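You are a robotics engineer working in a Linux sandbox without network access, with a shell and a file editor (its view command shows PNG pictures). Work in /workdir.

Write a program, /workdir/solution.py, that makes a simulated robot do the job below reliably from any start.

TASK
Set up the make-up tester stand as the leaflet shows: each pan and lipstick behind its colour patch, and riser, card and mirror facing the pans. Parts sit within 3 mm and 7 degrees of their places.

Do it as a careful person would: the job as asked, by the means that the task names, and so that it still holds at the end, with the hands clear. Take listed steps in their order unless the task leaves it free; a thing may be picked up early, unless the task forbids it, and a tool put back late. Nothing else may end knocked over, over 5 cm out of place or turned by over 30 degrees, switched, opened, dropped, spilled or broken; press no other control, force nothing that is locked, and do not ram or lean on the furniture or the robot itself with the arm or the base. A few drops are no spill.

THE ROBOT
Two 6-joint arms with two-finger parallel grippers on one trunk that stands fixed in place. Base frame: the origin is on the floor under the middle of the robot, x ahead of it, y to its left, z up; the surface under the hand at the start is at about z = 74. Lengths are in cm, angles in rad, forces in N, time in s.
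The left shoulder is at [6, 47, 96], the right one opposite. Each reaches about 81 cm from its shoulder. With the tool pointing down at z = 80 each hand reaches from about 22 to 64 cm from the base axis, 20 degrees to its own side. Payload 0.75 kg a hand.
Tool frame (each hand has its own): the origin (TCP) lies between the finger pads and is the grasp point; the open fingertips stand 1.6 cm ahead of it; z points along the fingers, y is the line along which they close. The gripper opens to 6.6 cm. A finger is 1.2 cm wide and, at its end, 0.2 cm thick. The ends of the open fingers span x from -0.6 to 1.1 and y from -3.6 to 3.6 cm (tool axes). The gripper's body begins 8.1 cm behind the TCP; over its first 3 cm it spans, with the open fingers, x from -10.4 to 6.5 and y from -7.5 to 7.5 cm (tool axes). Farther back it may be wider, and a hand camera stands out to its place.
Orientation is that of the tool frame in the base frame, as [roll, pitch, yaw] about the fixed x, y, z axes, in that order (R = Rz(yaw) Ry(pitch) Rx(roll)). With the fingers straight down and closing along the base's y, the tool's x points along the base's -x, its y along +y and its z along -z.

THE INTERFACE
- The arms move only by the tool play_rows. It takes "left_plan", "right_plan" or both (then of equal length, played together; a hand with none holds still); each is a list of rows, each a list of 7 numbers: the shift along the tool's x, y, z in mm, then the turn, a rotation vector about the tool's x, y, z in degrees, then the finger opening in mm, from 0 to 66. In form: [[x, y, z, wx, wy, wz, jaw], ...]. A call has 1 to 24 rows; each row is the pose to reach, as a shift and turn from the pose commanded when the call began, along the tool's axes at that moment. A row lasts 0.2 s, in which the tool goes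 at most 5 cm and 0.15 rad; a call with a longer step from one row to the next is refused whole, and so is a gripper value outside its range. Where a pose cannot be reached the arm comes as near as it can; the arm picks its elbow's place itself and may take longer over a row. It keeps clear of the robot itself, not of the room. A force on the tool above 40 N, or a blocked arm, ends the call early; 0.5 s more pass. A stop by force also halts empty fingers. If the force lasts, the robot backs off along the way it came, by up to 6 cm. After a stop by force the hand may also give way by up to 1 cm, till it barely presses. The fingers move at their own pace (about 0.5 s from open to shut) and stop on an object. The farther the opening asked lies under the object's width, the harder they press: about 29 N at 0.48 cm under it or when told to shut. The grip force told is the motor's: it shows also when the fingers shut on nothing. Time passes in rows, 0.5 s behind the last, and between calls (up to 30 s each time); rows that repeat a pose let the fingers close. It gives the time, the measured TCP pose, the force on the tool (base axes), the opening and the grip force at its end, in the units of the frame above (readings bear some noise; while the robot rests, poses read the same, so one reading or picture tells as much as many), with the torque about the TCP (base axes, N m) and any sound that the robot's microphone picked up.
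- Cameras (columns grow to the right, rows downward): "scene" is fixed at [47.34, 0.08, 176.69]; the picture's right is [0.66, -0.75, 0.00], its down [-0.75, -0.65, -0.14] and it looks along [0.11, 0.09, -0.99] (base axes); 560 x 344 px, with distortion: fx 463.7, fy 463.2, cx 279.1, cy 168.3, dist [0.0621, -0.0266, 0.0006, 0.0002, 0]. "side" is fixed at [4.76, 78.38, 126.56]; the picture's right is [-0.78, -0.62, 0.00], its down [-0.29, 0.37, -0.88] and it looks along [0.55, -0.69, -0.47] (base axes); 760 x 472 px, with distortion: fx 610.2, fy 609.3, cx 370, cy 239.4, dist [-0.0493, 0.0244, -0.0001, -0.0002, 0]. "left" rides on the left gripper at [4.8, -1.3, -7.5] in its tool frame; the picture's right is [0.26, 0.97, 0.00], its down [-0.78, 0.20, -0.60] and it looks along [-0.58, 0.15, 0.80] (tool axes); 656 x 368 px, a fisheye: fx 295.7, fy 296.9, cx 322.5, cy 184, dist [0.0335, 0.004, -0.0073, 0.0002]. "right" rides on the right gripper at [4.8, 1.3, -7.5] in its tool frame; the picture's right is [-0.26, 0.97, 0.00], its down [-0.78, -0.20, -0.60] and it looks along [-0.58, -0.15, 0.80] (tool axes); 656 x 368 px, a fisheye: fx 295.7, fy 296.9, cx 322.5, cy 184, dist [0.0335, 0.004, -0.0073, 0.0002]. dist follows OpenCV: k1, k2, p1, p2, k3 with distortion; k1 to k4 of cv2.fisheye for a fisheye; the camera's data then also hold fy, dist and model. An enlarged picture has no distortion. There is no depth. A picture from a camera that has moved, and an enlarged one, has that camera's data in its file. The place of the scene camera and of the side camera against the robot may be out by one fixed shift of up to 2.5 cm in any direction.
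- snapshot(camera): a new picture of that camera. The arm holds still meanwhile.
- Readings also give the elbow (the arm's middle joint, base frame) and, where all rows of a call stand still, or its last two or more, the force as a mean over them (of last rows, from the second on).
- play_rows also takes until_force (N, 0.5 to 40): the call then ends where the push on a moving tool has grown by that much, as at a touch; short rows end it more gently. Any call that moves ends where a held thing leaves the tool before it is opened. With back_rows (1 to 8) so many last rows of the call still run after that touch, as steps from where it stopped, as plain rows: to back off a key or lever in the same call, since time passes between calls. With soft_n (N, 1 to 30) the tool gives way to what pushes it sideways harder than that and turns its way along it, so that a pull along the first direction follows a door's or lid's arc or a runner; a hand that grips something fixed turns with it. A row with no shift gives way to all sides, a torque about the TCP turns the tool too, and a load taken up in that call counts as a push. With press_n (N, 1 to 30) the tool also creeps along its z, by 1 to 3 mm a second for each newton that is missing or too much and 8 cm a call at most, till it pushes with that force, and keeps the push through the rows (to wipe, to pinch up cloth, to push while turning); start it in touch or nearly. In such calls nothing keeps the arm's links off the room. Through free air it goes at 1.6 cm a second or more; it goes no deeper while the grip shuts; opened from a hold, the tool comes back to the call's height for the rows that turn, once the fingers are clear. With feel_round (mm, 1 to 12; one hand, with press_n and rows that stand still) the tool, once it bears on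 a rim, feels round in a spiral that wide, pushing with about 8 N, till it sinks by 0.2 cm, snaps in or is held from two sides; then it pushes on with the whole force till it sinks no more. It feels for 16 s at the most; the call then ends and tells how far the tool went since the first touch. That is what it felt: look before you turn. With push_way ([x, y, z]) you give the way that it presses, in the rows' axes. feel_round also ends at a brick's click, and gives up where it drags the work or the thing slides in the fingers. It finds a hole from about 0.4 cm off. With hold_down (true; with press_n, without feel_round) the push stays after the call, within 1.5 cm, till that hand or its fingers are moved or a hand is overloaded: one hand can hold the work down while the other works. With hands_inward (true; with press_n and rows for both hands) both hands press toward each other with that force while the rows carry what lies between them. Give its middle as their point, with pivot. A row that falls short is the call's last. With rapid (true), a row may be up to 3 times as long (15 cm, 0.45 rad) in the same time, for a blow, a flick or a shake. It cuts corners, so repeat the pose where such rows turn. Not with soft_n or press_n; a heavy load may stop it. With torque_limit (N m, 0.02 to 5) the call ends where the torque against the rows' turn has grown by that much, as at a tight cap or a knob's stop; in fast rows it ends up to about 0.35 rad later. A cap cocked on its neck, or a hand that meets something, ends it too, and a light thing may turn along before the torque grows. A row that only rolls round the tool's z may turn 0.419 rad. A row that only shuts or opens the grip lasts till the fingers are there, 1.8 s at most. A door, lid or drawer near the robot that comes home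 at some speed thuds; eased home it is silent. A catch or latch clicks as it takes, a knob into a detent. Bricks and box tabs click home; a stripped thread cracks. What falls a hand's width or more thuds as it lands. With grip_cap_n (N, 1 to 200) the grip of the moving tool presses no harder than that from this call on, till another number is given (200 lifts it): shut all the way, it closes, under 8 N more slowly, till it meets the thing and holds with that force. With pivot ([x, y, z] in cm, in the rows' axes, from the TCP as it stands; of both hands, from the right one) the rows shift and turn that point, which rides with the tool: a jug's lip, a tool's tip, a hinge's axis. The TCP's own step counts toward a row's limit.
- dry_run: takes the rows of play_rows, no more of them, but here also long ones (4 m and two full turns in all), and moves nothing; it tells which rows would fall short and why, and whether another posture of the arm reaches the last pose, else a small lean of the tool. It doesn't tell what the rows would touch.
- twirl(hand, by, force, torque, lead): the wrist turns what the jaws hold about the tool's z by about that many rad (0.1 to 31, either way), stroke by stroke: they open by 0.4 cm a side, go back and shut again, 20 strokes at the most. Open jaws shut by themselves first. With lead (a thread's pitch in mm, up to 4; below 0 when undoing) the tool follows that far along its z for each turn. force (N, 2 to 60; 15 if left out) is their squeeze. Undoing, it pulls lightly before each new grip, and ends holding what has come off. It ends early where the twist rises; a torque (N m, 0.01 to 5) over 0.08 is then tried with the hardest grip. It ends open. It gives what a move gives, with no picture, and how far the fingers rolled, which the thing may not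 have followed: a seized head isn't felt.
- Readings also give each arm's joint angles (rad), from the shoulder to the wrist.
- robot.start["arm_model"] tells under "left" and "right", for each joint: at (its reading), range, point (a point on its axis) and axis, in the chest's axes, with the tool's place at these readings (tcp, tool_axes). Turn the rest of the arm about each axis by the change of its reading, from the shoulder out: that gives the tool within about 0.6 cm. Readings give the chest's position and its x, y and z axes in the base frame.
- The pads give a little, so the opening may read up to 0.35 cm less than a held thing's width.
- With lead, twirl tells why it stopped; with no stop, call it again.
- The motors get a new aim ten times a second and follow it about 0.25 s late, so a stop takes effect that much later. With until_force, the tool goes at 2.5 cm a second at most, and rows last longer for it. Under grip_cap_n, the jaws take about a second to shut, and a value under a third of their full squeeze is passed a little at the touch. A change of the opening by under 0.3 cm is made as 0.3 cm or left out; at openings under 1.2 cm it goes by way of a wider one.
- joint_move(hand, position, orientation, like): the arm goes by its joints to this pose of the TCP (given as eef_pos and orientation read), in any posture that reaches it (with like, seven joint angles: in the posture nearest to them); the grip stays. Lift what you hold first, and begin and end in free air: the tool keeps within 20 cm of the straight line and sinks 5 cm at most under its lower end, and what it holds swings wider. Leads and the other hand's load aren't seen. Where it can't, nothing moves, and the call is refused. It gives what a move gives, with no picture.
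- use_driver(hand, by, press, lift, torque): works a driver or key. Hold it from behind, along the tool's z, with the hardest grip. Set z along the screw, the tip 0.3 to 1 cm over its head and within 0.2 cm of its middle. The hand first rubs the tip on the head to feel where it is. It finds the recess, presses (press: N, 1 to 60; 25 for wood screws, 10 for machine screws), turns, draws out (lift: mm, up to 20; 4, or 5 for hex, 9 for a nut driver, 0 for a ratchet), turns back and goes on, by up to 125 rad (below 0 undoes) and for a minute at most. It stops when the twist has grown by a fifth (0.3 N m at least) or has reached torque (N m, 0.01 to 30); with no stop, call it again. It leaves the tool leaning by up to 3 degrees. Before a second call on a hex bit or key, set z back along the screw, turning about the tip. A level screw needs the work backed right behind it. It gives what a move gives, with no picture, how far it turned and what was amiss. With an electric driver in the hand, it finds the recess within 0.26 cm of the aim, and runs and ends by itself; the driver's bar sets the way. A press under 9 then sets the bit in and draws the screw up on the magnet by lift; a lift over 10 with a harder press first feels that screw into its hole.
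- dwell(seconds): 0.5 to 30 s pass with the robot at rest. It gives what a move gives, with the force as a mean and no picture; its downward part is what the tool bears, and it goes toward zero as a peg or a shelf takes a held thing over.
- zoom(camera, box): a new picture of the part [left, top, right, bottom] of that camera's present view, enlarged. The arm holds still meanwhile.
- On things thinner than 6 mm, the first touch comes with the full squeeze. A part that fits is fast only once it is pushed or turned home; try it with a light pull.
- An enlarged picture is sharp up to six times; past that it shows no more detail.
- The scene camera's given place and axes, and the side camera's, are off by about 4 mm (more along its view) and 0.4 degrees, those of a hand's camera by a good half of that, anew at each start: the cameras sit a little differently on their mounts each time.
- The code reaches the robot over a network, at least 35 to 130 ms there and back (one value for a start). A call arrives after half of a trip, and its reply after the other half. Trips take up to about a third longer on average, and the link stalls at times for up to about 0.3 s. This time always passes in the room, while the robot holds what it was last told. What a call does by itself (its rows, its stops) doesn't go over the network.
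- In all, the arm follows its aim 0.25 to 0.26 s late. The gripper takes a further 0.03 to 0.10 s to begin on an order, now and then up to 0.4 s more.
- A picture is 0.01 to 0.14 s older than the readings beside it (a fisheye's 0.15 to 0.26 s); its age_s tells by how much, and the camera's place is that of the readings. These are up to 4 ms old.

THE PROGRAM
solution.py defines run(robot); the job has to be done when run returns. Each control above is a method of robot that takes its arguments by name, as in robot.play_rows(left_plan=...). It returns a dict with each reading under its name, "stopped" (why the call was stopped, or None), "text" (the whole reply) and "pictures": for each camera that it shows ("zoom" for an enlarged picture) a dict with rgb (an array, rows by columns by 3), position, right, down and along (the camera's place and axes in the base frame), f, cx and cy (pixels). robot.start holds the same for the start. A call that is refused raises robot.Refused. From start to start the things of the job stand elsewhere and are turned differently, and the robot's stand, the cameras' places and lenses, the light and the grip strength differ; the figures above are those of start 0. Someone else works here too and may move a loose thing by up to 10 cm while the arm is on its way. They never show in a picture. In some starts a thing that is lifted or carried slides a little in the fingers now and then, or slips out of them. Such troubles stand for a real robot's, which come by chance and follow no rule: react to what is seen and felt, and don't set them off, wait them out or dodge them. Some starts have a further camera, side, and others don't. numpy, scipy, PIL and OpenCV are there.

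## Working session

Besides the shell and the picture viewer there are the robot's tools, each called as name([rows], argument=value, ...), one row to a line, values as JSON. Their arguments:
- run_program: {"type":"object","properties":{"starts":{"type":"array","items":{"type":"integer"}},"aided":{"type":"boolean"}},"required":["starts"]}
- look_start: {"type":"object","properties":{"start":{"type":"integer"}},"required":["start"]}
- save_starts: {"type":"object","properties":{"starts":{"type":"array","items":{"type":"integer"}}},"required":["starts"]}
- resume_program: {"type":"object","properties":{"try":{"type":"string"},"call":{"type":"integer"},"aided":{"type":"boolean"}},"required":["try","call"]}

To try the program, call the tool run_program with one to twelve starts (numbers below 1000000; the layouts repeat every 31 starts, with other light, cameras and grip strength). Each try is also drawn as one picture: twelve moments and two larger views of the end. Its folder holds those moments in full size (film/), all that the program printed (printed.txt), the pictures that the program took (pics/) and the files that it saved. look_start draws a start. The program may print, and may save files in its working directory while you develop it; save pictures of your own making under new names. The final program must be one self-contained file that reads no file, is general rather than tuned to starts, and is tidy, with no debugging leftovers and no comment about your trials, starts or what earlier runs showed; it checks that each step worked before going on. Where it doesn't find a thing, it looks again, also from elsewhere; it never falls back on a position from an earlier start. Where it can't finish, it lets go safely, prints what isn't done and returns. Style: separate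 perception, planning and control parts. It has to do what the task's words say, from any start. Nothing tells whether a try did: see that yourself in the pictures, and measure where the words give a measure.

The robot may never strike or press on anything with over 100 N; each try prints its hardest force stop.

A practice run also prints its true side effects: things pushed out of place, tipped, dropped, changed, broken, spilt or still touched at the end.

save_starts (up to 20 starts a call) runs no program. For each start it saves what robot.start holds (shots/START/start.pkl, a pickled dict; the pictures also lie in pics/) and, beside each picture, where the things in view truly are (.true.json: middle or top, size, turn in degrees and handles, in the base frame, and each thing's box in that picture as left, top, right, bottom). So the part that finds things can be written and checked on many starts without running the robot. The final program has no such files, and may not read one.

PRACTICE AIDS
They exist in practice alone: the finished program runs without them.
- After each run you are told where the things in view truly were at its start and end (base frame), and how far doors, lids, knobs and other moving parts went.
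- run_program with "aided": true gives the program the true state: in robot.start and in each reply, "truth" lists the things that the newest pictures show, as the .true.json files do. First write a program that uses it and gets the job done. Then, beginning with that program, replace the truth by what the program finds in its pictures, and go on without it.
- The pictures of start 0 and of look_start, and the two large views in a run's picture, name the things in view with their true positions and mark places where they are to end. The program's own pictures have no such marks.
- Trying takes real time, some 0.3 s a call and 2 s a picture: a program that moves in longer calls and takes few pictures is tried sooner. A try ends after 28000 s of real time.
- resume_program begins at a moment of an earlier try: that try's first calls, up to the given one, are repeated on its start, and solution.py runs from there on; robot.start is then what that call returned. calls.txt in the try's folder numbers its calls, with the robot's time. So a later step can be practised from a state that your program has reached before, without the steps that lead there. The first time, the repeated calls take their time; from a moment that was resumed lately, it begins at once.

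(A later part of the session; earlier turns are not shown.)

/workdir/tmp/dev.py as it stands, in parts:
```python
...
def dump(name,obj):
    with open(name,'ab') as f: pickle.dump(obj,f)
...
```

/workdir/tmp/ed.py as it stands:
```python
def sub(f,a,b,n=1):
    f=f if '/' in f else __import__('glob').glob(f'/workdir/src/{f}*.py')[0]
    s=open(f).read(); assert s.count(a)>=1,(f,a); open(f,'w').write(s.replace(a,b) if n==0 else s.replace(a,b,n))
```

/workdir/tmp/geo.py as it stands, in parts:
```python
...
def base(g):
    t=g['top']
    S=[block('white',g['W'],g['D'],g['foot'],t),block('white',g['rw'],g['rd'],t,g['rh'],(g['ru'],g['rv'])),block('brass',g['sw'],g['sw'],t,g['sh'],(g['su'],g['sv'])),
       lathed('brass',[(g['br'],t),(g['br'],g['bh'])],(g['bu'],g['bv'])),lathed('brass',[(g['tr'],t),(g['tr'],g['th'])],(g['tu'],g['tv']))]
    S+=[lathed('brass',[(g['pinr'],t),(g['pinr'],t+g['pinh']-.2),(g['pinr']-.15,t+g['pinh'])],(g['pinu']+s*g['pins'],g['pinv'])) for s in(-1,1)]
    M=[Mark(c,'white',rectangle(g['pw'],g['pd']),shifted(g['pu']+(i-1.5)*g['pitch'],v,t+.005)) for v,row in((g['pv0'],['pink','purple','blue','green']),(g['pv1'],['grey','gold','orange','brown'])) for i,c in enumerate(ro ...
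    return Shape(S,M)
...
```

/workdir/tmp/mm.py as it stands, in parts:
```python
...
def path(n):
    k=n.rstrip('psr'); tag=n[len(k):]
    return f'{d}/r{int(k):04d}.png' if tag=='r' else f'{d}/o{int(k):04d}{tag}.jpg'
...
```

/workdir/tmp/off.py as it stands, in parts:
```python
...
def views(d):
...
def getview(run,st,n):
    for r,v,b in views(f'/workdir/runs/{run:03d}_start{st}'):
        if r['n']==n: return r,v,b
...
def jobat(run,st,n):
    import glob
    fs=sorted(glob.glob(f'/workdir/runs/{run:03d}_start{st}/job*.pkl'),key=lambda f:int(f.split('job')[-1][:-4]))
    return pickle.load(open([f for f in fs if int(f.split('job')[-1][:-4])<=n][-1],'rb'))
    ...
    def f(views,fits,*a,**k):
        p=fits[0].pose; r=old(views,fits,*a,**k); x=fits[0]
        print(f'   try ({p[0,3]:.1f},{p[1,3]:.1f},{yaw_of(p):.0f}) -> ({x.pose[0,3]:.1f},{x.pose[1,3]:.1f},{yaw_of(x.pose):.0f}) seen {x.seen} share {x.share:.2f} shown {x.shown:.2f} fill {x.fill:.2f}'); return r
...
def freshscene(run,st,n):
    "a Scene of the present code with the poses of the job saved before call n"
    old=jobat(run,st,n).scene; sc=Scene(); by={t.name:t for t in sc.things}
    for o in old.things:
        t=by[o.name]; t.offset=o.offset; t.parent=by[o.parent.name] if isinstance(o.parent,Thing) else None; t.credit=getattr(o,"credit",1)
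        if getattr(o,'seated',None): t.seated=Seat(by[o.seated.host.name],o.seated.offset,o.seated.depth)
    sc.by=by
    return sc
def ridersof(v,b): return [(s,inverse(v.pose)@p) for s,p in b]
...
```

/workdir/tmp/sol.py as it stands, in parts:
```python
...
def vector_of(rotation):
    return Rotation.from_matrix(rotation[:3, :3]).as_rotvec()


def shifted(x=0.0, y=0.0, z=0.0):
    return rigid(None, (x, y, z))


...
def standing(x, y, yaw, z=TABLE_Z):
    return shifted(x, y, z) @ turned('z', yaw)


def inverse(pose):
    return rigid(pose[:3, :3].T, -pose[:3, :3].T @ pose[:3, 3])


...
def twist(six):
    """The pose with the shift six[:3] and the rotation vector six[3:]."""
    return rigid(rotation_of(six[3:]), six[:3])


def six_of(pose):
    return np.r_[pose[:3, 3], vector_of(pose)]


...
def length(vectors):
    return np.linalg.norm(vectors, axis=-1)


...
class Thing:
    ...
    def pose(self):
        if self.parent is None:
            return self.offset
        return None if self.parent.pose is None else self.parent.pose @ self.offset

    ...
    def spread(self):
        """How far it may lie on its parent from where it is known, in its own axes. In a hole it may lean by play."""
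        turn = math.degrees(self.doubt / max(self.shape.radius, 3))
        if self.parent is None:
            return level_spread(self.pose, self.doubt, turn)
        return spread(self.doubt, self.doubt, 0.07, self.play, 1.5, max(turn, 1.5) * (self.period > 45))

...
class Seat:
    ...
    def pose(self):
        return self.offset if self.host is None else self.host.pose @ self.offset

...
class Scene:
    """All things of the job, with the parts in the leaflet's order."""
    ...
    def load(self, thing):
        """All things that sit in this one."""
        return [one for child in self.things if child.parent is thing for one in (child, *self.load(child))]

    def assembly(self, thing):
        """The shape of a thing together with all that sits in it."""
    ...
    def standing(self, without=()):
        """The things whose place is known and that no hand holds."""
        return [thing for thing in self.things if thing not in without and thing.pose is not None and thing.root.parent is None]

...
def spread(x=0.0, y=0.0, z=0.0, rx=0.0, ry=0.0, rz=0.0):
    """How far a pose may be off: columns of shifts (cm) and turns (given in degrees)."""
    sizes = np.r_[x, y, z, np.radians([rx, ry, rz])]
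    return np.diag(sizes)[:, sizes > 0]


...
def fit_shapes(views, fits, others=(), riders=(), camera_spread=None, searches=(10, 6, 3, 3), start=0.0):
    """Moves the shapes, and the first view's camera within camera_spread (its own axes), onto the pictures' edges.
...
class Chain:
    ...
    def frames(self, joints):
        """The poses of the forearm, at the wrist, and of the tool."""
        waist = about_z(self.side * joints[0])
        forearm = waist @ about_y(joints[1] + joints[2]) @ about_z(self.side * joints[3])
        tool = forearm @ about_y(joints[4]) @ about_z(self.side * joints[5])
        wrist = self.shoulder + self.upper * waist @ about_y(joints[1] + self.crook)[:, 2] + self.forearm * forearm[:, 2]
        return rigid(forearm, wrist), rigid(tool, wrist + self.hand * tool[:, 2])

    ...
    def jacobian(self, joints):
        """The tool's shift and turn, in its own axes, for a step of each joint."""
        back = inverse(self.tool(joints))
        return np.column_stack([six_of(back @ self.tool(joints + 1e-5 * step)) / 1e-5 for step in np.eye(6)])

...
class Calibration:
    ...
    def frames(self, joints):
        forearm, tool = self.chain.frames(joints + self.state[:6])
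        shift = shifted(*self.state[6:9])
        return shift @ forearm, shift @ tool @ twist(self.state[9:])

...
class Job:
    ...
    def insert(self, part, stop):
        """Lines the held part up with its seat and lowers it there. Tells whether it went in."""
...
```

```bash
cd /workdir; grep -n "== mirror" -A62 runs/030_start106/log.txt | head -100 | cut -c1-190
```

```text
281:== mirror call 384
282-mirror cost 2.9 [('right', 60, 0.0, 0.65), ('right', 60, 0.0, 0.65)] (2, 0)
283-  look 388 r 0.00cm 0.0d base:0.2/0.7/475 foot:0.0/0.6/83 blueP:0.0/0.0/30 purpleP:0.0/0.1/52 pinkP:0.2/0.7/92 brownP:0.4/0.3/46 goldP:0.3/0.5/69 greyP:0.0/0.0/72 riser:0.3/0.8/45 purple
284-  look 390 r 0.00cm 0.0d base:0.2/0.7/442 foot:0.3/0.5/40 greenP:0.5/0.2/39 blueP:0.1/0.0/35 purpleP:0.4/0.3/45 pinkP:0.0/0.8/73 brownP:0.3/0.3/39 orangeP:0.4/0.3/38 greyP:0.0/0.2/61 ris
285-  found 390  4.8s
286-Trouble: the mirror is not where it was.
287-  look 396 r 0.00cm 0.0d base:0.3/0.4/276 leaflet:0.0/0.8/58 brownP:0.0/0.2/63 orangeP:0.0/0.1/34 0.7s
288-  found 396 holder(47.0,-14.7,-94) 5.3s
289-mirror cost 1.15 [('right', 56, 0.0, 0.8), ('left', 30, 0.0, 0.65)] (3, 0)
290-  look 398 r 0.23cm 0.5d base:0.7/0.8/242 2.4s
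291-  look 400 r 0.10cm 0.1d base:0.7/0.7/238 slim brush:0.3/0.3/52 0.8s
292-  look 402 r 0.04cm 0.2d base:0.7/0.8/81 1.3s
293-  look 407 r 0.18cm 0.4d base:0.8/0.9/329 riser:0.3/0.6/103 0.5s
294-  part [407] 0.83/0.94/107 [-0.19  0.05 -0.  ] [0.3 1.9 0. ]
295-  look 409 l 0.16cm 0.2d base:0.9/0.8/323 1.2s
296-  part [409] 0.65/0.72/101 [ 1.04  1.18 -1.31] [2.4 3.  0.5]
297-  look 411 l 0.08cm 0.1d base:0.9/0.8/292 foot:0.1/0.1/70 big brush:0.2/0.3/78 2.1s
298-  part [411] 0.55/0.81/99 [-0.04  0.1  -0.23] [0.4 0.2 0.4]
299-  look 413 l 0.05cm 0.0d base:0.8/0.7/250 foot:0.1/0.0/82 big brush:0.2/0.4/94 0.4s
300-  part [413] 0.47/0.77/108 [-0.03 -0.05  0.1 ] [-1.  -0.4  1.2]
301-  look 422 l 0.14cm 0.2d base:0.8/0.8/229 leaflet:0.3/0.4/50 0.5s
302-  look 423 r 0.07cm 0.3d base:0.9/0.9/320 leaflet:0.3/0.6/49 1.9s
303-  part [422, 423] 0.66/0.78/329 [-0.99 -0.07  1.33] [ 0.  -6.2 -0. ]
304-Trouble: the mirror has slid in the fingers.
305-mirror cost 100.0 None None
306-Trouble: no way was found for the mirror.
307-mirror cost 100.0 None None
308-Trouble: no way was found for the mirror.
309-  look 431 r 0.35cm 0.4d base:0.6/0.7/497 brownP:0.3/0.6/77 orangeP:0.0/0.0/43 1.1s
310-  found 431  2.4s
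311-  look 433 r 0.32cm 0.6d base:0.6/0.7/458 brownP:0.1/0.1/60 1.7s
312-  found 433  1.6s
313-  look 437 l 0.09cm 0.2d base:0.7/0.6/546 2.4s
314-  found 437  2.6s
315-  look 440 r 0.26cm 0.1d base:0.5/0.5/371 0.9s
316-  found 440  1.1s
317-  look 442 r 0.13cm 0.3d base:0.7/0.9/399 leaflet:0.1/0.5/48 riser:0.2/0.9/109 2.8s
318-  found 442  2.9s
319-  look 445 l 0.08cm 0.2d base:0.6/0.6/587 2.4s
320-  found 445  1.8s
321-  look 448 r 0.14cm 0.1d base:0.6/0.9/244 leaflet:0.0/0.0/35 1.0s
322-  found 448  1.2s
323-  look 451 l 0.08cm 0.4d base:0.8/0.7/519 2.6s
324-  found 451  1.5s
325-  look 454 r 0.12cm 0.2d base:0.6/0.7/417 4.7s
326-  found 454  3.4s
327-  look 457 l 0.09cm 0.3d base:0.9/0.9/291 0.8s
328-  found 457  0.7s
329-  look 460 r 0.21cm 0.6d base:0.8/0.7/558 card:0.0/0.1/68 orangeL:0.2/0.4/72 3.4s
330-  found 460  1.1s
331-  look 462 r 0.00cm 0.0d base:0.4/0.4/184 big brush:0.3/0.6/104 0.9s
332-  found 462  1.9s
333-  look 465 l 0.08cm 0.2d base:0.8/0.9/323 leaflet:0.0/0.0/31 0.7s
334-  found 465  1.3s
335-  look 468 r 0.36cm 0.3d base:0.7/0.7/304 2.0s
336-  found 468  4.0s
337-  look 471 l 0.03cm 0.1d base:0.6/0.5/413 2.3s
338-  found 471  1.8s
339-  look 474 r 0.15cm 0.5d base:0.9/0.9/132 slim brush:0.4/0.6/157 0.7s
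340-  found 474  2.6s
341-Trouble: the mirror or its place was not found.
342-Trouble: the mirror or its place was not found.
343-Trouble: the mirror or its place was not found.
--
447:== mirror call 531
448-  look 533 r 0.16cm 0.2d base:0.6/0.7/462 brownP:0.3/0.4/61 orangeP:0.0/0.0/31 1.1s
449-  found 533  1.1s
450-  look 535 r 0.25cm 0.3d base:0.6/0.7/452 brownP:0.2/0.2/39 big brush:0.1/0.3/47 slim brush:0.2/0.3/61 1.0s
451-  found 535  1.0s
452-  look 538 l 0.11cm 0.2d base:0.7/0.6/529 0.8s
453-  found 538  0.7s
454-  look 541 r 0.20cm 0.1d base:0.4/0.5/396 brownP:0.0/0.1/42 1.0s
455-  found 541  1.1s
456-  look 543 r 0.11cm 0.2d base:0.7/0.9/369 riser:0.3/0.9/76 1.0s
457-  found 543  1.0s
458-  look 546 l 0.04cm 0.1d base:0.6/0.6/559 1.2s
459-  found 546  0.7s
460-  look 549 r 0.13cm 0.1d base:0.6/0.9/305 leaflet:0.0/0.0/49 0.8s
461-  found 549  0.9s
462-  look 552 l 0.03cm 0.2d base:0.8/0.8/498 0.9s
463-  found 552  0.9s
464-  look 555 r 0.09cm 0.1d base:0.6/0.7/416 purpleL:0.4/0.3/90 1.2s
465-  found 555  1.1s
466-  look 558 l 0.07cm 0.3d base:0.9/0.9/298 0.9s
467-  found 558  0.7s
468-  look 561 r 0.18cm 0.5d base:0.7/0.8/522 brownP:0.4/0.5/41 card:0.1/0.1/76 orangeL:0.2/0.4/80 1.1s
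469-  found 561  1.0s
470-  look 563 r 0.00cm 0.0d base:0.4/0.4/175 0.8s
471-  found 563  1.1s
472-  look 566 l 0.07cm 0.1d base:0.8/0.9/317 0.7s
473-  found 566  0.9s
474-  look 569 r 0.33cm 0.2d base:0.6/0.8/293 big brush:0.3/0.8/44 1.1s
475-  found 569  0.9s
476-  look 572 l 0.03cm 0.1d base:0.5/0.5/419 1.7s
477-  found 572  1.3s
478-  look 575 r 0.13cm 0.3d base:0.9/1.0/133 0.1s
479-  found 575  0.9s
480-Trouble: the mirror or its place was not found.
481-Trouble: the mirror or its place was not found.
482-Trouble: the mirror or its place was not found.
```

View /workdir/runs/030_start106/film.png

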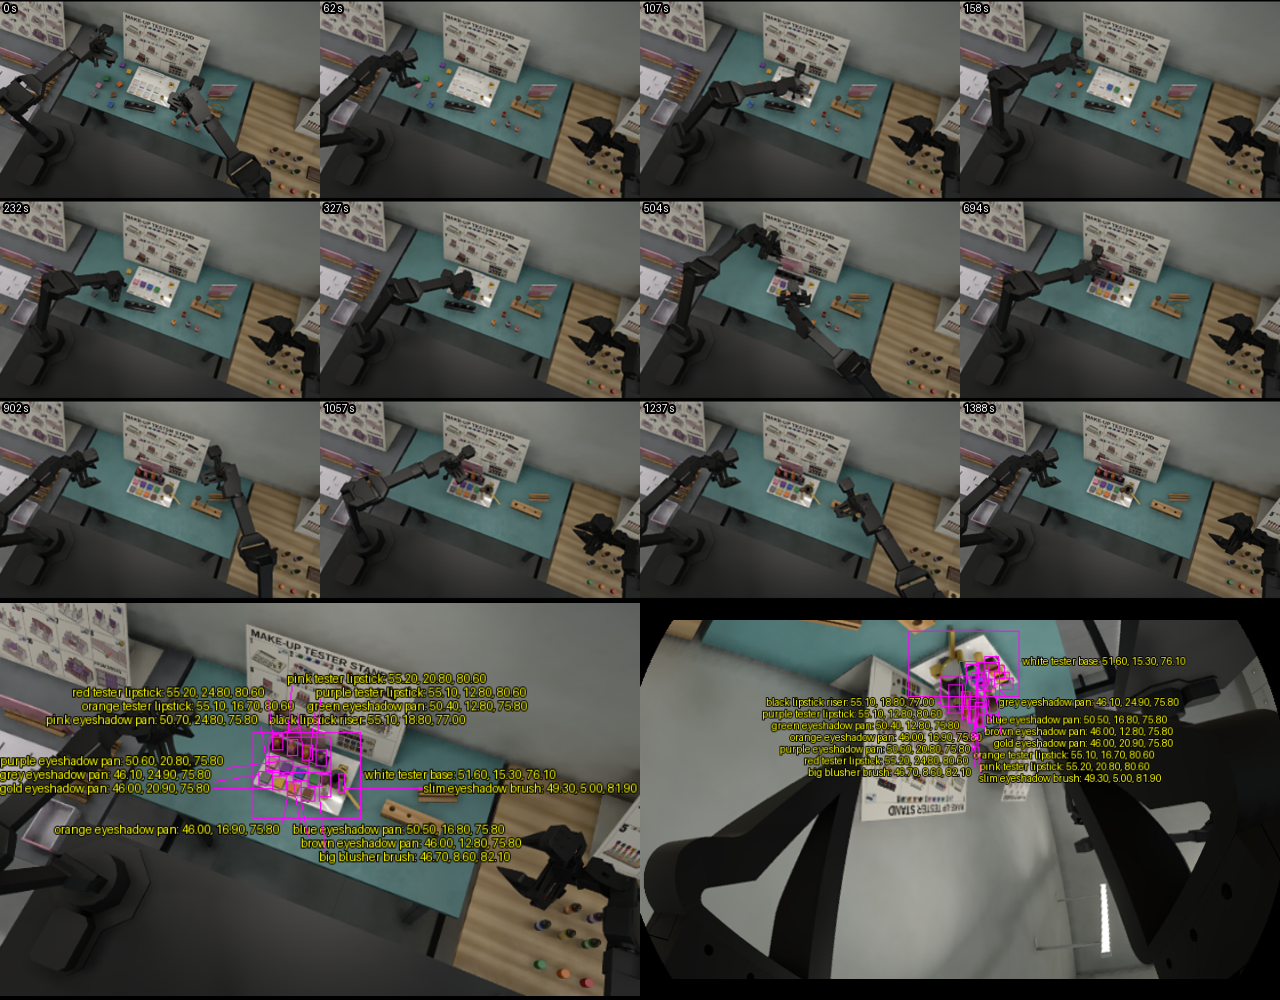

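```bash
cd /workdir && cat tmp/pv.py; python3 tmp/pv.py 30 106 388 396 398 409 411 422
```

```text
import sys; sys.path.insert(0,'/workdir/tmp')
from off import *
# pv.py RUN START n n sSTART n.. : whole views with all fits drawn
run,st=int(sys.argv[1]),int(sys.argv[2]); sc=Scene(); by={t.name:t for t in sc.things}; ims=[]; A=sys.argv[3:]; k=sum(a[0]!='s' for a in A); S=520 if k<=4 else 420
for a in A:
    if a[0]=='s': st=int(a[1:]); continue
    n=int(a); L=load(f'/workdir/runs/{run:03d}_start{st}/looks.pkl')
    r,v,b=getview(run,st,n); B=[(by[k].shape,f[0]) for k,f in r['fits'].items()]+[(by[p['part']].shape,p['pose']) for p in L if n in p.get('ns',())]
    im=Image.fromarray(overlay(v,B,[TABLE,*b])); im.thumbnail((S,S)); ims.append(np.pad(np.asarray(im),((0,S-im.size[1]),(0,S-im.size[0]),(0,0))))
while len(ims)%2 and len(ims)>3: ims.append(0*ims[0])
Image.fromarray(np.hstack(ims) if len(ims)<4 else np.vstack([np.hstack(ims[:len(ims)//2]),np.hstack(ims[len(ims)//2:])])).save('/workdir/tmp/m.png')
```

View /workdir/tmp/m.png

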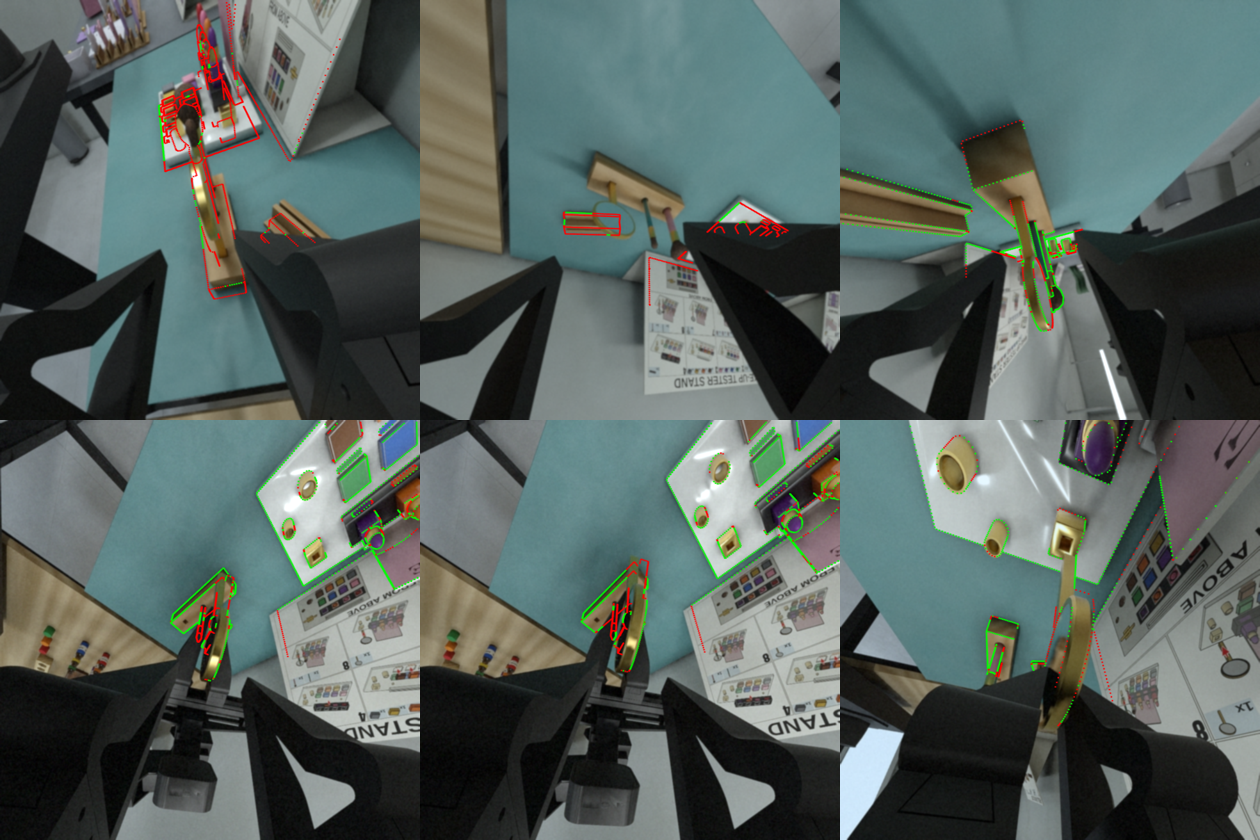

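```bash
cd /workdir && cat src/p45_calibration.py | sed -n 1,50p; grep -E "look [0-9]+ r " runs/030_start106/log.txt | head -42 | cut -c1-70 | paste - - | head -30
```

```text
class Calibration:
    """Where the tool truly is at given joint readings, as learnt from the hand's pictures.

    The state holds an offset for each joint, a shift of the whole arm, and a rest that holds near one posture only.
    """
    LASTING = np.r_[0.02, 0.012, 0.012, 0.045, 0.045, 0.045, 1.8, 1.8, 1.0]
    PASSING = np.repeat([0.13, 0.005], 3)

    def __init__(self, chain, joints):
        self.chain, self.posture = chain, joints
        self.state, self.covariance = np.zeros(15), np.diag(np.r_[self.LASTING, self.PASSING] ** 2)

    def frames(self, joints):
        forearm, tool = self.chain.frames(joints + self.state[:6])
        shift = shifted(*self.state[6:9])
        return shift @ forearm, shift @ tool @ twist(self.state[9:])

    def solve(self, pose):
        return self.chain.solve(shifted(*-self.state[6:9]) @ pose @ inverse(twist(self.state[9:]))) - self.state[:6]

    def move_to(self, joints):
        """Forgets as much of the rest as no longer holds at these joints."""
        keep = 0.95 * math.exp(-length(joints - self.posture))
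        fading = np.r_[np.ones(9), np.full(6, keep)]
        self.posture, self.state = joints, self.state * fading
        self.covariance *= np.outer(fading, fading)
        self.covariance[9:, 9:] += (1 - keep ** 2) * np.diag(self.PASSING ** 2)

    def distrust(self):
        self.covariance = self.covariance + np.diag(np.r_[0.3 * self.LASTING, 2 * self.PASSING] ** 2)

    def spread(self):
        """How far the tool may be off, in its own axes."""
        shift = np.vstack([self.frames(self.posture)[1][:3, :3].T, np.zeros((3, 3))])
        slopes = np.hstack([self.chain.jacobian(self.posture + self.state[:6]), shift, np.eye(6)])
        return slopes @ np.linalg.cholesky(self.covariance)

    def learn(self, steps, covariance, tool):
        """Takes in a fit that went by steps along the columns of spread() and found the tool there."""
        root = np.linalg.cholesky(self.covariance)
        self.state, self.covariance = self.state + root @ steps, root @ covariance @ root.T
        self.state[9:] = 0
        self.state[9:] = six_of(inverse(self.frames(self.posture)[1]) @ tool)

    def learn_pose(self, tool):
        """Takes in a rough measurement of the tool's pose."""
        sizes = np.repeat([0.3, 0.01], 3)
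        slopes, miss = self.spread() / sizes[:, None], six_of(inverse(self.frames(self.posture)[1]) @ tool) / sizes
        covariance = np.linalg.inv(slopes.T @ slopes + np.eye(15))
        self.learn(covariance @ slopes.T @ miss, covariance, tool)
  look 13 r 0.07cm 0.1d base:0.8/0.9/920 leaflet:0.2/0.8/105 1.0s	  look 19 r 0.29cm 0.3d base:0.5/0.6/430 0.4s
  look 21 r 0.18cm 0.3d base:0.7/0.8/465 leaflet:0.1/1.0/43 0.6s	  look 32 r 0.76cm 0.8d base:0.9/0.9/705 leaflet:0.1/0.8/55 0.5s
  look 37 r 0.08cm 0.0d base:0.9/0.8/716 leaflet:0.0/0.9/53 0.5s	  look 43 r 0.07cm 0.1d base:0.9/0.8/708 leaflet:0.0/0.9/57 0.4s
  look 48 r 0.03cm 0.1d base:0.9/0.9/777 leaflet:0.0/0.9/55 0.7s	  look 59 r 0.09cm 0.2d base:0.9/0.9/668 leaflet:0.0/0.8/45 0.6s
  look 64 r 0.06cm 0.0d base:0.9/0.9/698 leaflet:0.0/0.8/39 0.5s	  look 69 r 0.04cm 0.0d base:0.9/0.9/768 leaflet:0.0/0.9/51 0.5s
  look 81 r 0.02cm 0.1d base:0.9/0.9/553 0.6s	  look 86 r 0.04cm 0.1d base:0.9/0.9/621 0.5s
  look 94 r 0.05cm 0.0d base:0.8/0.9/657 0.8s	  look 105 r 0.02cm 0.0d base:0.9/0.9/434 0.7s
  look 110 r 0.02cm 0.0d base:0.9/0.9/492 0.6s	  look 115 r 0.04cm 0.0d base:0.9/0.9/515 0.6s
  look 126 r 0.05cm 0.0d base:0.9/0.9/642 0.7s	  look 131 r 0.04cm 0.0d base:0.8/0.8/654 1.5s
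  look 136 r 0.03cm 0.0d base:0.9/0.9/712 0.7s	  look 146 r 0.02cm 0.0d base:0.9/0.9/542 2.6s
  look 151 r 0.03cm 0.0d base:0.9/0.8/577 1.8s	  look 157 r 0.03cm 0.0d base:0.9/0.8/570 1.9s
  look 162 r 0.03cm 0.0d base:0.9/0.9/619 0.8s	  look 173 r 0.04cm 0.1d base:0.9/0.8/388 0.9s
  look 178 r 0.03cm 0.0d base:0.9/0.8/438 1.4s	  look 184 r 0.02cm 0.0d base:0.9/0.8/480 1.4s
  look 195 r 0.04cm 0.1d base:0.9/0.8/343 0.5s	  look 200 r 0.02cm 0.0d base:0.9/0.9/350 1.9s
  look 205 r 0.04cm 0.1d base:1.0/0.9/362 1.2s	  look 220 r 0.04cm 0.1d base:0.9/0.8/334 leaflet:0.0/0.7/33 3.0s
  look 225 r 0.05cm 0.0d base:0.9/0.8/363 leaflet:0.2/0.6/56 2.1s	  look 231 r 0.06cm 0.1d base:0.9/0.9/407 leaflet:0.4/0.7/69 0.8s
  look 235 r 0.00cm 0.0d base:0.3/0.8/211 orangeL:0.3/0.7/99 roseL:0.0	  look 237 r 0.00cm 0.0d base:0.2/0.8/230 orangeL:0.3/0.7/48 redL:0.0/
  look 239 r 0.00cm 0.0d base:0.1/0.5/199 0.5s	  look 265 r 0.10cm 0.1d leaflet:0.3/0.7/32 0.3s
  look 270 r 0.07cm 0.1d leaflet:0.3/0.7/31 0.4s	  look 276 r 0.13cm 0.1d leaflet:0.3/0.8/30 0.4s
  look 280 r 0.10cm 0.1d leaflet:0.3/0.8/30 0.9s	  look 295 r 0.27cm 0.3d base:0.9/0.7/348 0.9s
  look 300 r 0.06cm 0.1d base:0.9/0.7/370 1.0s	  look 306 r 0.04cm 0.1d base:0.9/0.7/381 1.7s
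```

```bash
cd /workdir && for f in runs/028*/log.txt runs/030*/log.txt; do awk -v f=$f '/^  look/{ if (match($0,/base:0\.[0-3]\/[0-9.]+\/[0-9]+/)) {s=substr($0,RSTART,RLENGTH); split(s,a,"/"); if (a[3]>100) printf "%s %s%s:%s  ", substr(f,15,3),$2,$3,substr(s,6)} }' $f; done; echo
```

```text
74/ 131l:0.3/1.0/163  101 226l:0.3/0.8/112  101 227l:0.3/0.8/111  101 246l:0.3/0.7/120  101 247l:0.3/0.7/119  101 377l:0.1/0.8/186  101 379l:0.1/0.9/115  106 189l:0.3/1.0/108  106 235r:0.3/0.8/211  106 237r:0.2/0.8/230  106 239r:0.1/0.5/199  106 388r:0.2/0.7/475  106 390r:0.2/0.7/442  106 396r:0.3/0.4/276  109 156l:0.3/0.9/171  109 228l:0.2/0.8/102  109 314r:0.3/0.4/179  91/ 222l:0.3/0.9/156  
```

```bash
cd /workdir && cat > tmp/x3.py <<'E'
import sys; sys.path.insert(0,'/workdir/tmp')
from off import *
S={t.name:t for t in Scene().things}
run,st=int(sys.argv[1]),int(sys.argv[2]); M=load(f'runs/{run:03d}_start{st}/moves.pkl')
for n in map(int,sys.argv[3:]):
    r,v,b=getview(run,st,n); sc=freshscene(run,st,n); cam=v.pose
    m=[m for m in M if m['arm']==r['arm'] and m['n']<n][-1]
    out=f"{n} q {m['end'].round(2)} st {(1000*m['state'][:6]).round(0)} {m['state'][6:9].round(2)}"
    for searches in (FAR,(40,*FAR)):
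        v.pose=cam; f=Fit(sc.assembly(sc.base),sc.base.pose)
        fit_shapes([v],[f],[TABLE,*[(t.shape,t.pose) for t in sc.standing() if t.root is not sc.base]],ridersof(v,b),spread(.5,.5,.5,2,2,2),searches)
        d=six_of(v.pose@inverse(cam)@shifted(*cam[:3,3])); out+=f'\n      {f.share:.2f}/{f.seen} {(v.pose[:3,3]-cam[:3,3]).round(2)} {np.degrees(vector_of(inverse(cam)@v.pose)).round(1)}'
    print(out)
E
python3 tmp/x3.py 30 106 13 19 231 235 237 239 295 388 390 396 398 407; sed -n '/== card/,/== purple lip/p' runs/030_start106/log.txt | cut -c1-150 | head -24
```

```text
== card call 231
card cost 3.08 [('right', 30, 14, 0.3), ('left', 30, 0.0, 0.3)] (3, 0)
  look 235 r 0.00cm 0.0d base:0.3/0.8/211 orangeL:0.3/0.7/99 roseL:0.0/0.4/90 redL:0.1/0.4/173 1.2s
  found 235 roseL(35.2,-12.1,92) 0.3s
  look 237 r 0.00cm 0.0d base:0.2/0.8/230 orangeL:0.3/0.7/48 redL:0.0/0.3/177 1.8s
  found 237  1.1s
  look 239 r 0.00cm 0.0d base:0.1/0.5/199 0.5s
  found 239  0.5s
  look 247 l 0.22cm 0.5d base:0.9/0.8/567 1.1s
  found 247 redL(41.1,-5.2,4) 0.6s
  part [247] 0.91/0.97/470 [ 0.94 -0.04 -0.  ] [-0.7 -0.3  0.4]
  look 250 l 0.05cm 0.2d base:0.6/0.7/287 mirror:0.4/0.5/242 2.6s
  found 250  1.1s
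  part [250] 0.94/0.97/47 [-0.   -0.06  0.01] [ 0.1 -0.1 -0.6]
  look 252 l 0.06cm 0.1d base:1.0/0.0/59 mirror:0.4/0.5/242 1.2s
  found 252  0.6s
  part [252] 1.00/0.96/41 [-0.   -0.04  0.01] [ 0.2 -0.  -0.2]
  look 264 l 0.11cm 0.2d base:0.8/0.8/394 orangeP:0.4/0.5/85 1.3s
  found 264 redL(40.9,-5.3,-178) 0.6s
  look 265 r 0.10cm 0.1d leaflet:0.3/0.7/32 0.3s
  part [264, 265] 0.90/0.97/516 [-0.09 -0.14  0.47] [-0.6  0.1  0.1]
  look 269 l 0.03cm 0.0d base:0.8/0.8/374 0.9s
  look 270 r 0.07cm 0.1d leaflet:0.3/0.7/31 0.4s
  part [269, 270] 0.88/0.97/540 [ 0.05 -0.16  0.03] [-0.7  0.   0.1]Traceback (most recent call last):
  File "/workdir/tmp/x3.py", line 6, in <module>
    r,v,b=getview(run,st,n); sc=freshscene(run,st,n); cam=v.pose
                                ~~~~~~~~~~^^^^^^^^^^
  File "/workdir/tmp/off.py", line 34, in freshscene
    old=jobat(run,st,n).scene; sc=Scene(); by={t.name:t for t in sc.things}
        ~~~~~^^^^^^^^^^
  File "/workdir/tmp/off.py", line 25, in jobat
    return pickle.load(open([f for f in fs if int(f.split('job')[-1][:-4])<=n][-1],'rb'))
                            ~~~~~~~~~~~~~~~~~~~~~~~~~~~~~~~~~~~~~~~~~~~~~~~~~~^^^^
IndexError: list index out of range
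```

```bash
cd /workdir && sed -i 's/sc=freshscene(run,st,n)/sc=freshscene(run,st,max(n,30))/' tmp/x3.py; python3 tmp/x3.py 30 106 13 19 231 235 237 239 265 295 388 390 396 398 407
```

```text
13 q [ 0.93  0.48  1.41  0.01  0.61 -0.02] st [0. 0. 0. 0. 0. 0.] [0. 0. 0.]
      0.84/915 [-0.05  0.01 -0.09] [-0.1 -0.  -0.1]
      0.84/915 [-0.05  0.01 -0.09] [-0.1 -0.  -0.1]
19 q [ 0.68  0.08  1.82  0.06  0.85 -0.21] st [-17.  -2.  -1.  -2.  -9.  82.] [-1.78  0.55  0.23]
      0.55/435 [-0.11 -0.05 -0.3 ] [-0.3  0.   0.4]
      0.55/435 [-0.11 -0.05 -0.3 ] [-0.3  0.   0.4]
231 q [ 0.01 -0.28  2.07  0.85  1.19 -1.59] st [-34.   2.   1.  11. -15.  59.] [-2.52  1.13  0.54]
      0.80/1014 [ 0.    0.02 -0.01] [ 0.  0. -0.]
      0.80/1014 [-0.    0.02 -0.01] [ 0.  0. -0.]
235 q [0.24 0.8  0.92 0.57 1.34 1.22] st [-46.  -6.  -6.  17.   1.  51.] [-3.09  1.52  0.02]
      0.46/212 [ 0.18 -0.29  0.06] [-1.4 -0.9  0.3]
      0.90/199 [ 0.17 -0.06 -0.05] [-2.2 -0.7  0. ]
237 q [0.28 0.78 0.93 0.54 1.3  1.26] st [-46.  -6.  -6.  17.   1.  51.] [-3.09  1.52  0.02]
      0.15/288 [ 0.1   0.03 -0.02] [-0.  -0.1  0.2]
      0.94/213 [ 0.22 -0.1  -0.09] [-2.1 -0.6  0. ]
239 q [0.31 0.83 0.93 0.54 1.25 1.25] st [-46.  -6.  -6.  17.   1.  51.] [-3.09  1.52  0.02]
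      0.42/190 [ 0.18 -0.25 -0.01] [-1.6 -1.1  0.4]
      0.92/176 [ 0.11 -0.06 -0.14] [-2.3 -0.6  0. ]
265 q [ 1.14  1.01  0.76 -0.82  0.82  1.09] st [-46.  -6.  -6.  17.   1.  51.] [-3.09  1.52  0.02]
      0.81/337 [-0.02 -0.1  -0.19] [-0.4  0.3  0.3]
      0.81/337 [-0.02 -0.1  -0.19] [-0.4  0.3  0.3]
295 q [ 0.01 -0.25  2.06  0.85  1.19 -1.58] st [-46.  -5.  -5.  18.  -0.  50.] [-3.12  1.54  0.08]
      0.58/1312 [ 0.09 -0.17  0.04] [0.  0.1 0.1]
      0.58/1312 [ 0.09 -0.17  0.04] [0.  0.1 0.1]
388 q [0.08 0.55 1.8  1.23 1.16 0.86] st [-48.  -5.  -4.  19.  -0.  48.] [-3.22  1.61  0.09]
      0.79/965 [-0.08 -0.38 -0.74] [-1.3 -0.5  0. ]
      0.79/965 [-0.08 -0.38 -0.74] [-1.3 -0.5  0. ]
390 q [0.18 0.61 1.76 1.31 1.06 0.84] st [-48.  -5.  -4.  19.  -0.  48.] [-3.22  1.61  0.09]
      0.80/879 [-0.09 -0.37 -0.75] [-1.3 -0.5 -0. ]
      0.80/879 [-0.09 -0.37 -0.75] [-1.3 -0.5 -0. ]
396 q [ 0.57 -0.01  1.89  0.05  0.85 -0.22] st [-48.  -5.  -4.  19.  -0.  48.] [-3.22  1.61  0.09]
      0.24/296 [ 0.22  0.28 -0.15] [-0.4 -0.5 -0.2]
      0.24/296 [ 0.22  0.28 -0.15] [-0.4 -0.5 -0.2]
398 q [ 0.13  0.62  1.81  1.23  1.06 -2.33] st [-48.  -5.  -4.  19.  -0.  48.] [-3.22  1.61  0.09]
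      0.64/266 [-0.04  0.07  0.44] [ 0.6 -0.2  0.1]
      0.64/266 [-0.04  0.07  0.44] [ 0.6 -0.2  0.1]
407 q [ 0.62  0.77  0.92  0.96  1.45 -1.69] st [-46.  -5.  -4.  17.   1.  51.] [-3.21  1.62  0.12]
      0.78/1074 [-0.05 -0.03 -0.24] [-0.2  0.1 -0.2]
      0.78/1074 [-0.05 -0.04 -0.24] [-0.2  0.1 -0.2]
```

```bash
cd /workdir && cat > tmp/x4.py <<'E'
import sys; sys.path.insert(0,'/workdir/tmp')
from off import *
from scipy.optimize import least_squares
run,st,name=int(sys.argv[1]),int(sys.argv[2]),sys.argv[3]; d=f'runs/{run:03d}_start{st}'; M=load(d+'/moves.pkl')
job=jobat(run,st,30); arm=job.arms[name=='right']; rows=[]; last=None
for r,v,b in views(d):
    if r['arm']!=name or r['n']>430: continue
    q=[m for m in M if m['arm']==name and m['n']<r['n']][-1]['end']
    if last is not None and length(q-last)<0.15: continue
    sc=freshscene(run,st,max(r['n'],30)); f=Fit(sc.assembly(sc.base),sc.base.pose)
    _,C=fit_shapes([v],[f],[TABLE,*[(t.shape,t.pose) for t in sc.standing() if t.root is not sc.base]],ridersof(v,b),sp:=spread(.5,.5,.5,2,2,2),(40,*FAR))
    if f.share>.6 and f.seen>170: last=q; rows.append((r['n'],q,v.pose@inverse(arm.mount),v.pose,sp@C@sp.T))
pickle.dump((arm,rows),open('tmp/x4.pkl','wb'))
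E
cat > tmp/x5.py <<'E'
import sys; sys.path.insert(0,'/workdir/tmp')
from off import *
from scipy.optimize import least_squares
arm,rows=pickle.load(open('tmp/x4.pkl','rb')); print('mount',arm.mount[:3,3].round(2))
def res(x,q,cam): return six_of(inverse(shifted(*x[6:9])@arm.chain.tool(q+x[:6])@twist(x[9:15])@arm.mount)@cam)
for tool in (1e-5,1):
    pr=np.r_[0.02,.012,.012,.045,.045,.045,1.8,1.8,1,tool*np.r_[.2,.2,.3,.02,.02,.001]]
    W=[np.linalg.inv(np.linalg.cholesky(4*C+np.diag(np.repeat([.13,.005],3)**2))) for *_,C in rows]
    s=least_squares(lambda x:np.r_[x/pr,np.concatenate([w@res(x,q,cam) for w,(n,q,T,cam,C) in zip(W,rows)])],np.zeros(15),x_scale=pr); x=s.x
    print('cost',round(2*s.cost),len(rows),(1000*x[:6]).round(0),x[6:12].round(2),np.degrees(x[12:]).round(2))
    if tool<1:
      for n,q,T,cam,C in rows: e=res(x,q,cam); print('  ',n,q.round(1),e[:3].round(2),np.degrees(e[3:]).round(1))
E
python3 tmp/x4.py 30 106 right; python3 tmp/x5.py
```

```text
mount [ 4.76  1.44 -7.41]
cost 143 12 [-45.  -1. -10.   7.  -2.  62.] [-3.36  1.44 -0.02 -0.    0.    0.  ] [ 0. -0.  0.]
   13 [ 0.9  0.5  1.4  0.   0.6 -0. ] [-0.09  0.05  0.15] [-0.1  0.2 -0.2]
   21 [ 0.5  0.1  1.8  0.1  0.7 -0.2] [0.12 0.24 0.17] [-0.1  0.1 -0.3]
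   32 [ 0.  -0.3  2.1  0.9  1.2 -1.6] [ 0.01 -0.09  0.08] [-0.7  0.3  0.6]
   235 [0.2 0.8 0.9 0.6 1.3 1.2] [ 0.31 -0.01 -0.23] [-1.6 -0.5 -0.4]
   265 [ 1.1  1.   0.8 -0.8  0.8  1.1] [-0.05  0.12  0.18] [-0.4  0.6  0.2]
   312 [ 0.  -0.2  2.1  0.9  1.2 -1.6] [0.33 0.17 0.01] [-0.7  0.3 -0.1]
   388 [0.1 0.6 1.8 1.2 1.2 0.9] [0.17 0.44 0.25] [-0.7 -0.1 -0.1]
   390 [0.2 0.6 1.8 1.3 1.1 0.8] [0.18 0.46 0.27] [-0.8 -0.2 -0.1]
   398 [ 0.1  0.6  1.8  1.2  1.1 -2.3] [0.23 0.57 0.37] [ 0.  -0.1  0.2]
   402 [ 0.2  0.7  1.7  1.3  1.  -2.3] [0.33 0.61 0.14] [ 0.1 -0.2  0.8]
   407 [ 0.6  0.8  0.9  1.   1.5 -1.7] [ 0.15 -0.05  0.06] [-0.7  0.2  0.1]
   423 [ 0.  -0.3  2.1  0.9  1.2 -1.6] [ 0.07 -0.04  0.2 ] [-0.6  0.1  0.1]
cost 37 12 [-42.  -5.  -1.   8.  -3.  59.] [-3.14  1.31 -0.12 -0.43  0.08 -0.13] [ 0.16 -0.62  0.  ]
```

```bash
cd /workdir && sed -n 50,90p src/p45_calibration.py; cat > tmp/x4.py <<'E'
import sys,glob; sys.path.insert(0,'/workdir/tmp')
from off import *
import multiprocessing as mp
def one(d):
    run,st=int(d.split('/')[-1][:3]),int(d.split('start')[1]); M=load(d+'/moves.pkl'); job=jobat(run,st,30); rows={'left':[],'right':[]}; seen={'left':[],'right':[]}
    for r,v,b in views(d):
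        name=r['arm']; arm=job.arms[name=='right']; m=[m for m in M if m['arm']==name and m['n']<r['n']][-1]; q=m['end']
        if any(length(q-p)<0.25 for p in seen[name]) or 'base' not in r['fits'] or r['fits']['base'][1]<150: continue
        sc=freshscene(run,st,max(r['n'],30)); f=Fit(sc.assembly(sc.base),sc.base.pose)
        _,C=fit_shapes([v],[f],[TABLE,*[(t.shape,t.pose) for t in sc.standing() if t.root is not sc.base]],ridersof(v,b),sp:=spread(.5,.5,.5,2,2,2),(40,*FAR) if r['fits']['base'][2]<.5 else NEAR)
        if f.share>.6 and f.seen>170: seen[name].append(q); rows[name].append((r['n'],q,m['ways'],v.pose,sp@C@sp.T))
    return [(st,a.name,a.chain,a.mount,rows[a.name]) for a in job.arms]
if __name__=='__main__':
    pickle.dump(sum(mp.Pool(2).map(one,sorted(glob.glob('/workdir/runs/030_*')+glob.glob('/workdir/runs/028_*'))),[]),open('tmp/x4.pkl','wb'))
E
time python3 tmp/x4.py
```

```text
        self.learn(covariance @ slopes.T @ miss, covariance, tool)


class DeadBand:
    """How far the aim of each soft joint has to lead it: by a sag, and by a slack toward the way it goes."""
    SLACK = np.array([0.0022, 0.020, 0.0063, 0.0028, 0.0032, 0.0027])
    WANDER = np.array([0.0025, 0.008, 0.005, 0.004, 0.004, 0.004])
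    TREMOR = np.repeat([0.04, 0.0022], 3)

    def __init__(self, chain):
        self.chain, self.sag, self.slack = chain, np.zeros(6), self.SLACK.copy()
        self.covariance = np.diag(np.r_[2 * self.WANDER, 0.2 * self.SLACK] ** 2)

    def lead(self, joints, ways):
        """The farther the links reach out, the more their weight bears on the shoulder and the elbow."""
        upper = self.chain.upper * math.sin(joints[1] + self.chain.crook)
        fore = self.chain.forearm * math.sin(joints[1] + joints[2])
        weight = np.array([0, 7 + 0.48 * upper + 0.28 * fore, 0.48 * fore - 6, 0, 0, 0]) / 1000
        return self.sag - weight + ways * self.slack * (1, 0.62 + 0.009 * (upper + fore), 1, 1, 1, 1)

    def blur(self, travel):
        """Sag and slack change with the posture."""
        self.covariance += min(travel, 1.5) * np.diag(np.r_[self.WANDER, 0.08 * self.SLACK] ** 2)

    def learn(self, joints, ways, shortfall):
        """Takes in by how much the joints missed their goal."""
        moved = ways != 0
        slopes = np.hstack([np.eye(6), np.diag(ways)])[moved]
        tremor = np.linalg.solve(self.chain.jacobian(joints), np.diag(self.TREMOR))[moved]
        noise = tremor @ tremor.T + np.diag((0.0005 + 0.05 * self.SLACK[moved]) ** 2)
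        gain = self.covariance @ slopes.T @ np.linalg.inv(slopes @ self.covariance @ slopes.T + noise)
        change = gain @ shortfall[moved]
        self.covariance -= gain @ slopes @ self.covariance
        self.sag, self.slack = self.sag + change[:6], np.clip(self.slack + change[6:], 0.4 * self.SLACK, 2 * self.SLACK)

multiprocessing.pool.RemoteTraceback: 
"""
Traceback (most recent call last):
  File "/workdir/tmp/x4.py", line 5, in one
    run,st=int(d.split('/')[-1][:3]),int(d.split('start')[1]); M=load(d+'/moves.pkl'); job=jobat(run,st,30); rows={'left':[],'right':[]}; seen={'left':[],'right':[]}
                                                                                           ~~~~~^^^^^^^^^^^
  File "/workdir/tmp/off.py", line 25, in jobat
    return pickle.load(open([f for f in fs if int(f.split('job')[-1][:-4])<=n][-1],'rb'))
                            ~~~~~~~~~~~~~~~~~~~~~~~~~~~~~~~~~~~~~~~~~~~~~~~~~~^^^^
IndexError: list index out of range
"""

The above exception was the direct cause of the following exception:

Traceback (most recent call last):
  File "/workdir/tmp/x4.py", line 14, in <module>
    pickle.dump(sum(mp.Pool(2).map(one,sorted(glob.glob('/workdir/runs/030_*')+glob.glob('/workdir/runs/028_*'))),[]),open('tmp/x4.pkl','wb'))
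                    ~~~~~~~~~~~~~~^^^^^^^^^^^^^^^^^^^^^^^^^^^^^^^^^^^^^^^^^^^^^^^^^^^^^^^^^^^^^^^^^^^^^^^^^^^^^^^
IndexError: list index out of range

real	6m11.516s
user	11m57.776s
sys	0m4.736s
```

```bash
cd /workdir && python3 - <<'E'
import sys; sys.path.insert(0,'/workdir/tmp')
from ed import sub
sub('/workdir/tmp/off.py',"open([f for f in fs if int(f.split('job')[-1][:-4])<=n][-1],'rb')","open((fs[:1]+[f for f in fs if int(f.split('job')[-1][:-4])<=n])[-1],'rb')")
E
cat > tmp/x5.py <<'E'
import sys; sys.path.insert(0,'/workdir/tmp')
from off import *
from scipy.optimize import least_squares
D=pickle.load(open('tmp/x4.pkl','rb'))
def grav(chain,q):
    F,T=chain.frames(q); J=chain.jacobian(q); g=T[:3,:3].T@(0,0,-1.)
    w=np.r_[g,np.cross((0,0,-12.),g)]; return (J.T@w)/30
def solve(chain,mount,rows,on):
    G=[grav(chain,q) for _,q,*_ in rows]
    pr=np.r_[0.02,.012,.012,.045,.045,.045,1.8,1.8,1,(('t' in on)+1e-5)*np.r_[.2,.2,.3],(('r' in on)+1e-5)*np.r_[.008,.008,.001],(('g' in on)+1e-5)*np.full(6,.02),(('b' in on)+1e-5)*np.full(6,.003)]
    W=[np.linalg.inv(np.linalg.cholesky(4*C+np.diag(np.repeat([.13,.005],3)**2))) for *_,C in rows]
    def res(x): return np.array([six_of(inverse(shifted(*x[6:9])@chain.tool(q+x[:6]+x[15:21]*g+x[21:27]*w)@twist(x[9:15])@mount)@cam) for g,(n,q,w,cam,C) in zip(G,rows)])
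    s=least_squares(lambda x:np.r_[x/pr,np.concatenate([w@e for w,e in zip(W,res(x))])],np.zeros(27),x_scale=pr,max_nfev=6)
    return 2*s.cost,s.x,res(s.x)
if __name__=='__main__':
  for on in sys.argv[1:]:
    R=[solve(*d[2:],on) for d in D]; X=np.array([r[1] for r in R]); E=np.vstack([r[2] for r in R]); n=np.array([len(d[4]) for d in D])
    print(on,'cost/view',np.percentile(np.array([r[0] for r in R])/n,[50,90,100]).round(1),'rms',E[:,:3].std(0).round(3),np.degrees(E[:,3:].std(0)).round(2))
    for k,sl,sc in (('t',slice(9,12),1),('r',slice(12,15),57.3),('g',slice(15,21),1000),('b',slice(21,27),1000)):
        if k in on:
            for side in (0,1): print('    ',k,'lr'[side],(sc*X[side::2,sl].mean(0)).round(2),'sd',(sc*X[side::2,sl].std(0)).round(2))
E
python3 tmp/x4.py && python3 tmp/x5.py - tr g b trgb
```

```text
- cost/view [2.4 4.1 8.5] rms [0.12 0.13 0.11] [0.28 0.21 0.21]
tr cost/view [1.8 2.8 4.4] rms [0.1  0.12 0.1 ] [0.25 0.18 0.18]
     t l [-0.1  0.   0. ] sd [0.05 0.02 0.13]
     t r [-0.1   0.02  0.01] sd [0.09 0.05 0.1 ]
     r l [-0.01 -0.16  0.  ] sd [0.16 0.11 0.  ]
     r r [-0.01 -0.09 -0.  ] sd [0.18 0.15 0.  ]
g cost/view [2.3 3.8 8.1] rms [0.12 0.13 0.11] [0.27 0.2  0.2 ]
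     g l [ -0.     0.69  -0.79 -15.16 -12.68  -0.  ] sd [ 0.    1.19  4.07 10.67 10.48  0.  ]
     g r [ 0.   -0.94  0.15 -2.56 -6.24  0.  ] sd [0.   1.63 5.17 6.97 3.92 0.  ]
b cost/view [2.3 3.9 8.2] rms [0.12 0.13 0.1 ] [0.28 0.21 0.2 ]
     b l [-0.1   0.11  0.18  0.81  0.54 -0.1 ] sd [0.28 0.34 0.42 0.86 0.46 0.68]
     b r [-0.27  0.06  0.08  0.48  0.62 -0.43] sd [0.48 0.41 0.43 0.66 0.6  0.54]
trgb cost/view [1.6 2.6 4.2] rms [0.1  0.12 0.09] [0.25 0.18 0.17]
     t l [-0.1   0.   -0.01] sd [0.05 0.02 0.13]
     t r [-0.1   0.02  0.  ] sd [0.09 0.05 0.1 ]
     r l [-0.01 -0.15  0.  ] sd [0.16 0.12 0.  ]
     r r [-0.   -0.08 -0.  ] sd [0.18 0.15 0.  ]
     g l [ 0.    0.03  1.51 -3.9  -1.89  0.  ] sd [0.   1.12 2.88 6.62 4.62 0.  ]
     g r [-0.   -1.19  1.88  0.09 -2.46 -0.  ] sd [0.   1.63 3.39 5.84 2.26 0.  ]
     b l [ 0.03 -0.08  0.21 -0.05  0.07 -0.  ] sd [0.25 0.26 0.29 0.48 0.29 0.52]
     b r [-0.08  0.07  0.15  0.12  0.39 -0.32] sd [0.33 0.28 0.42 0.45 0.42 0.45]
```

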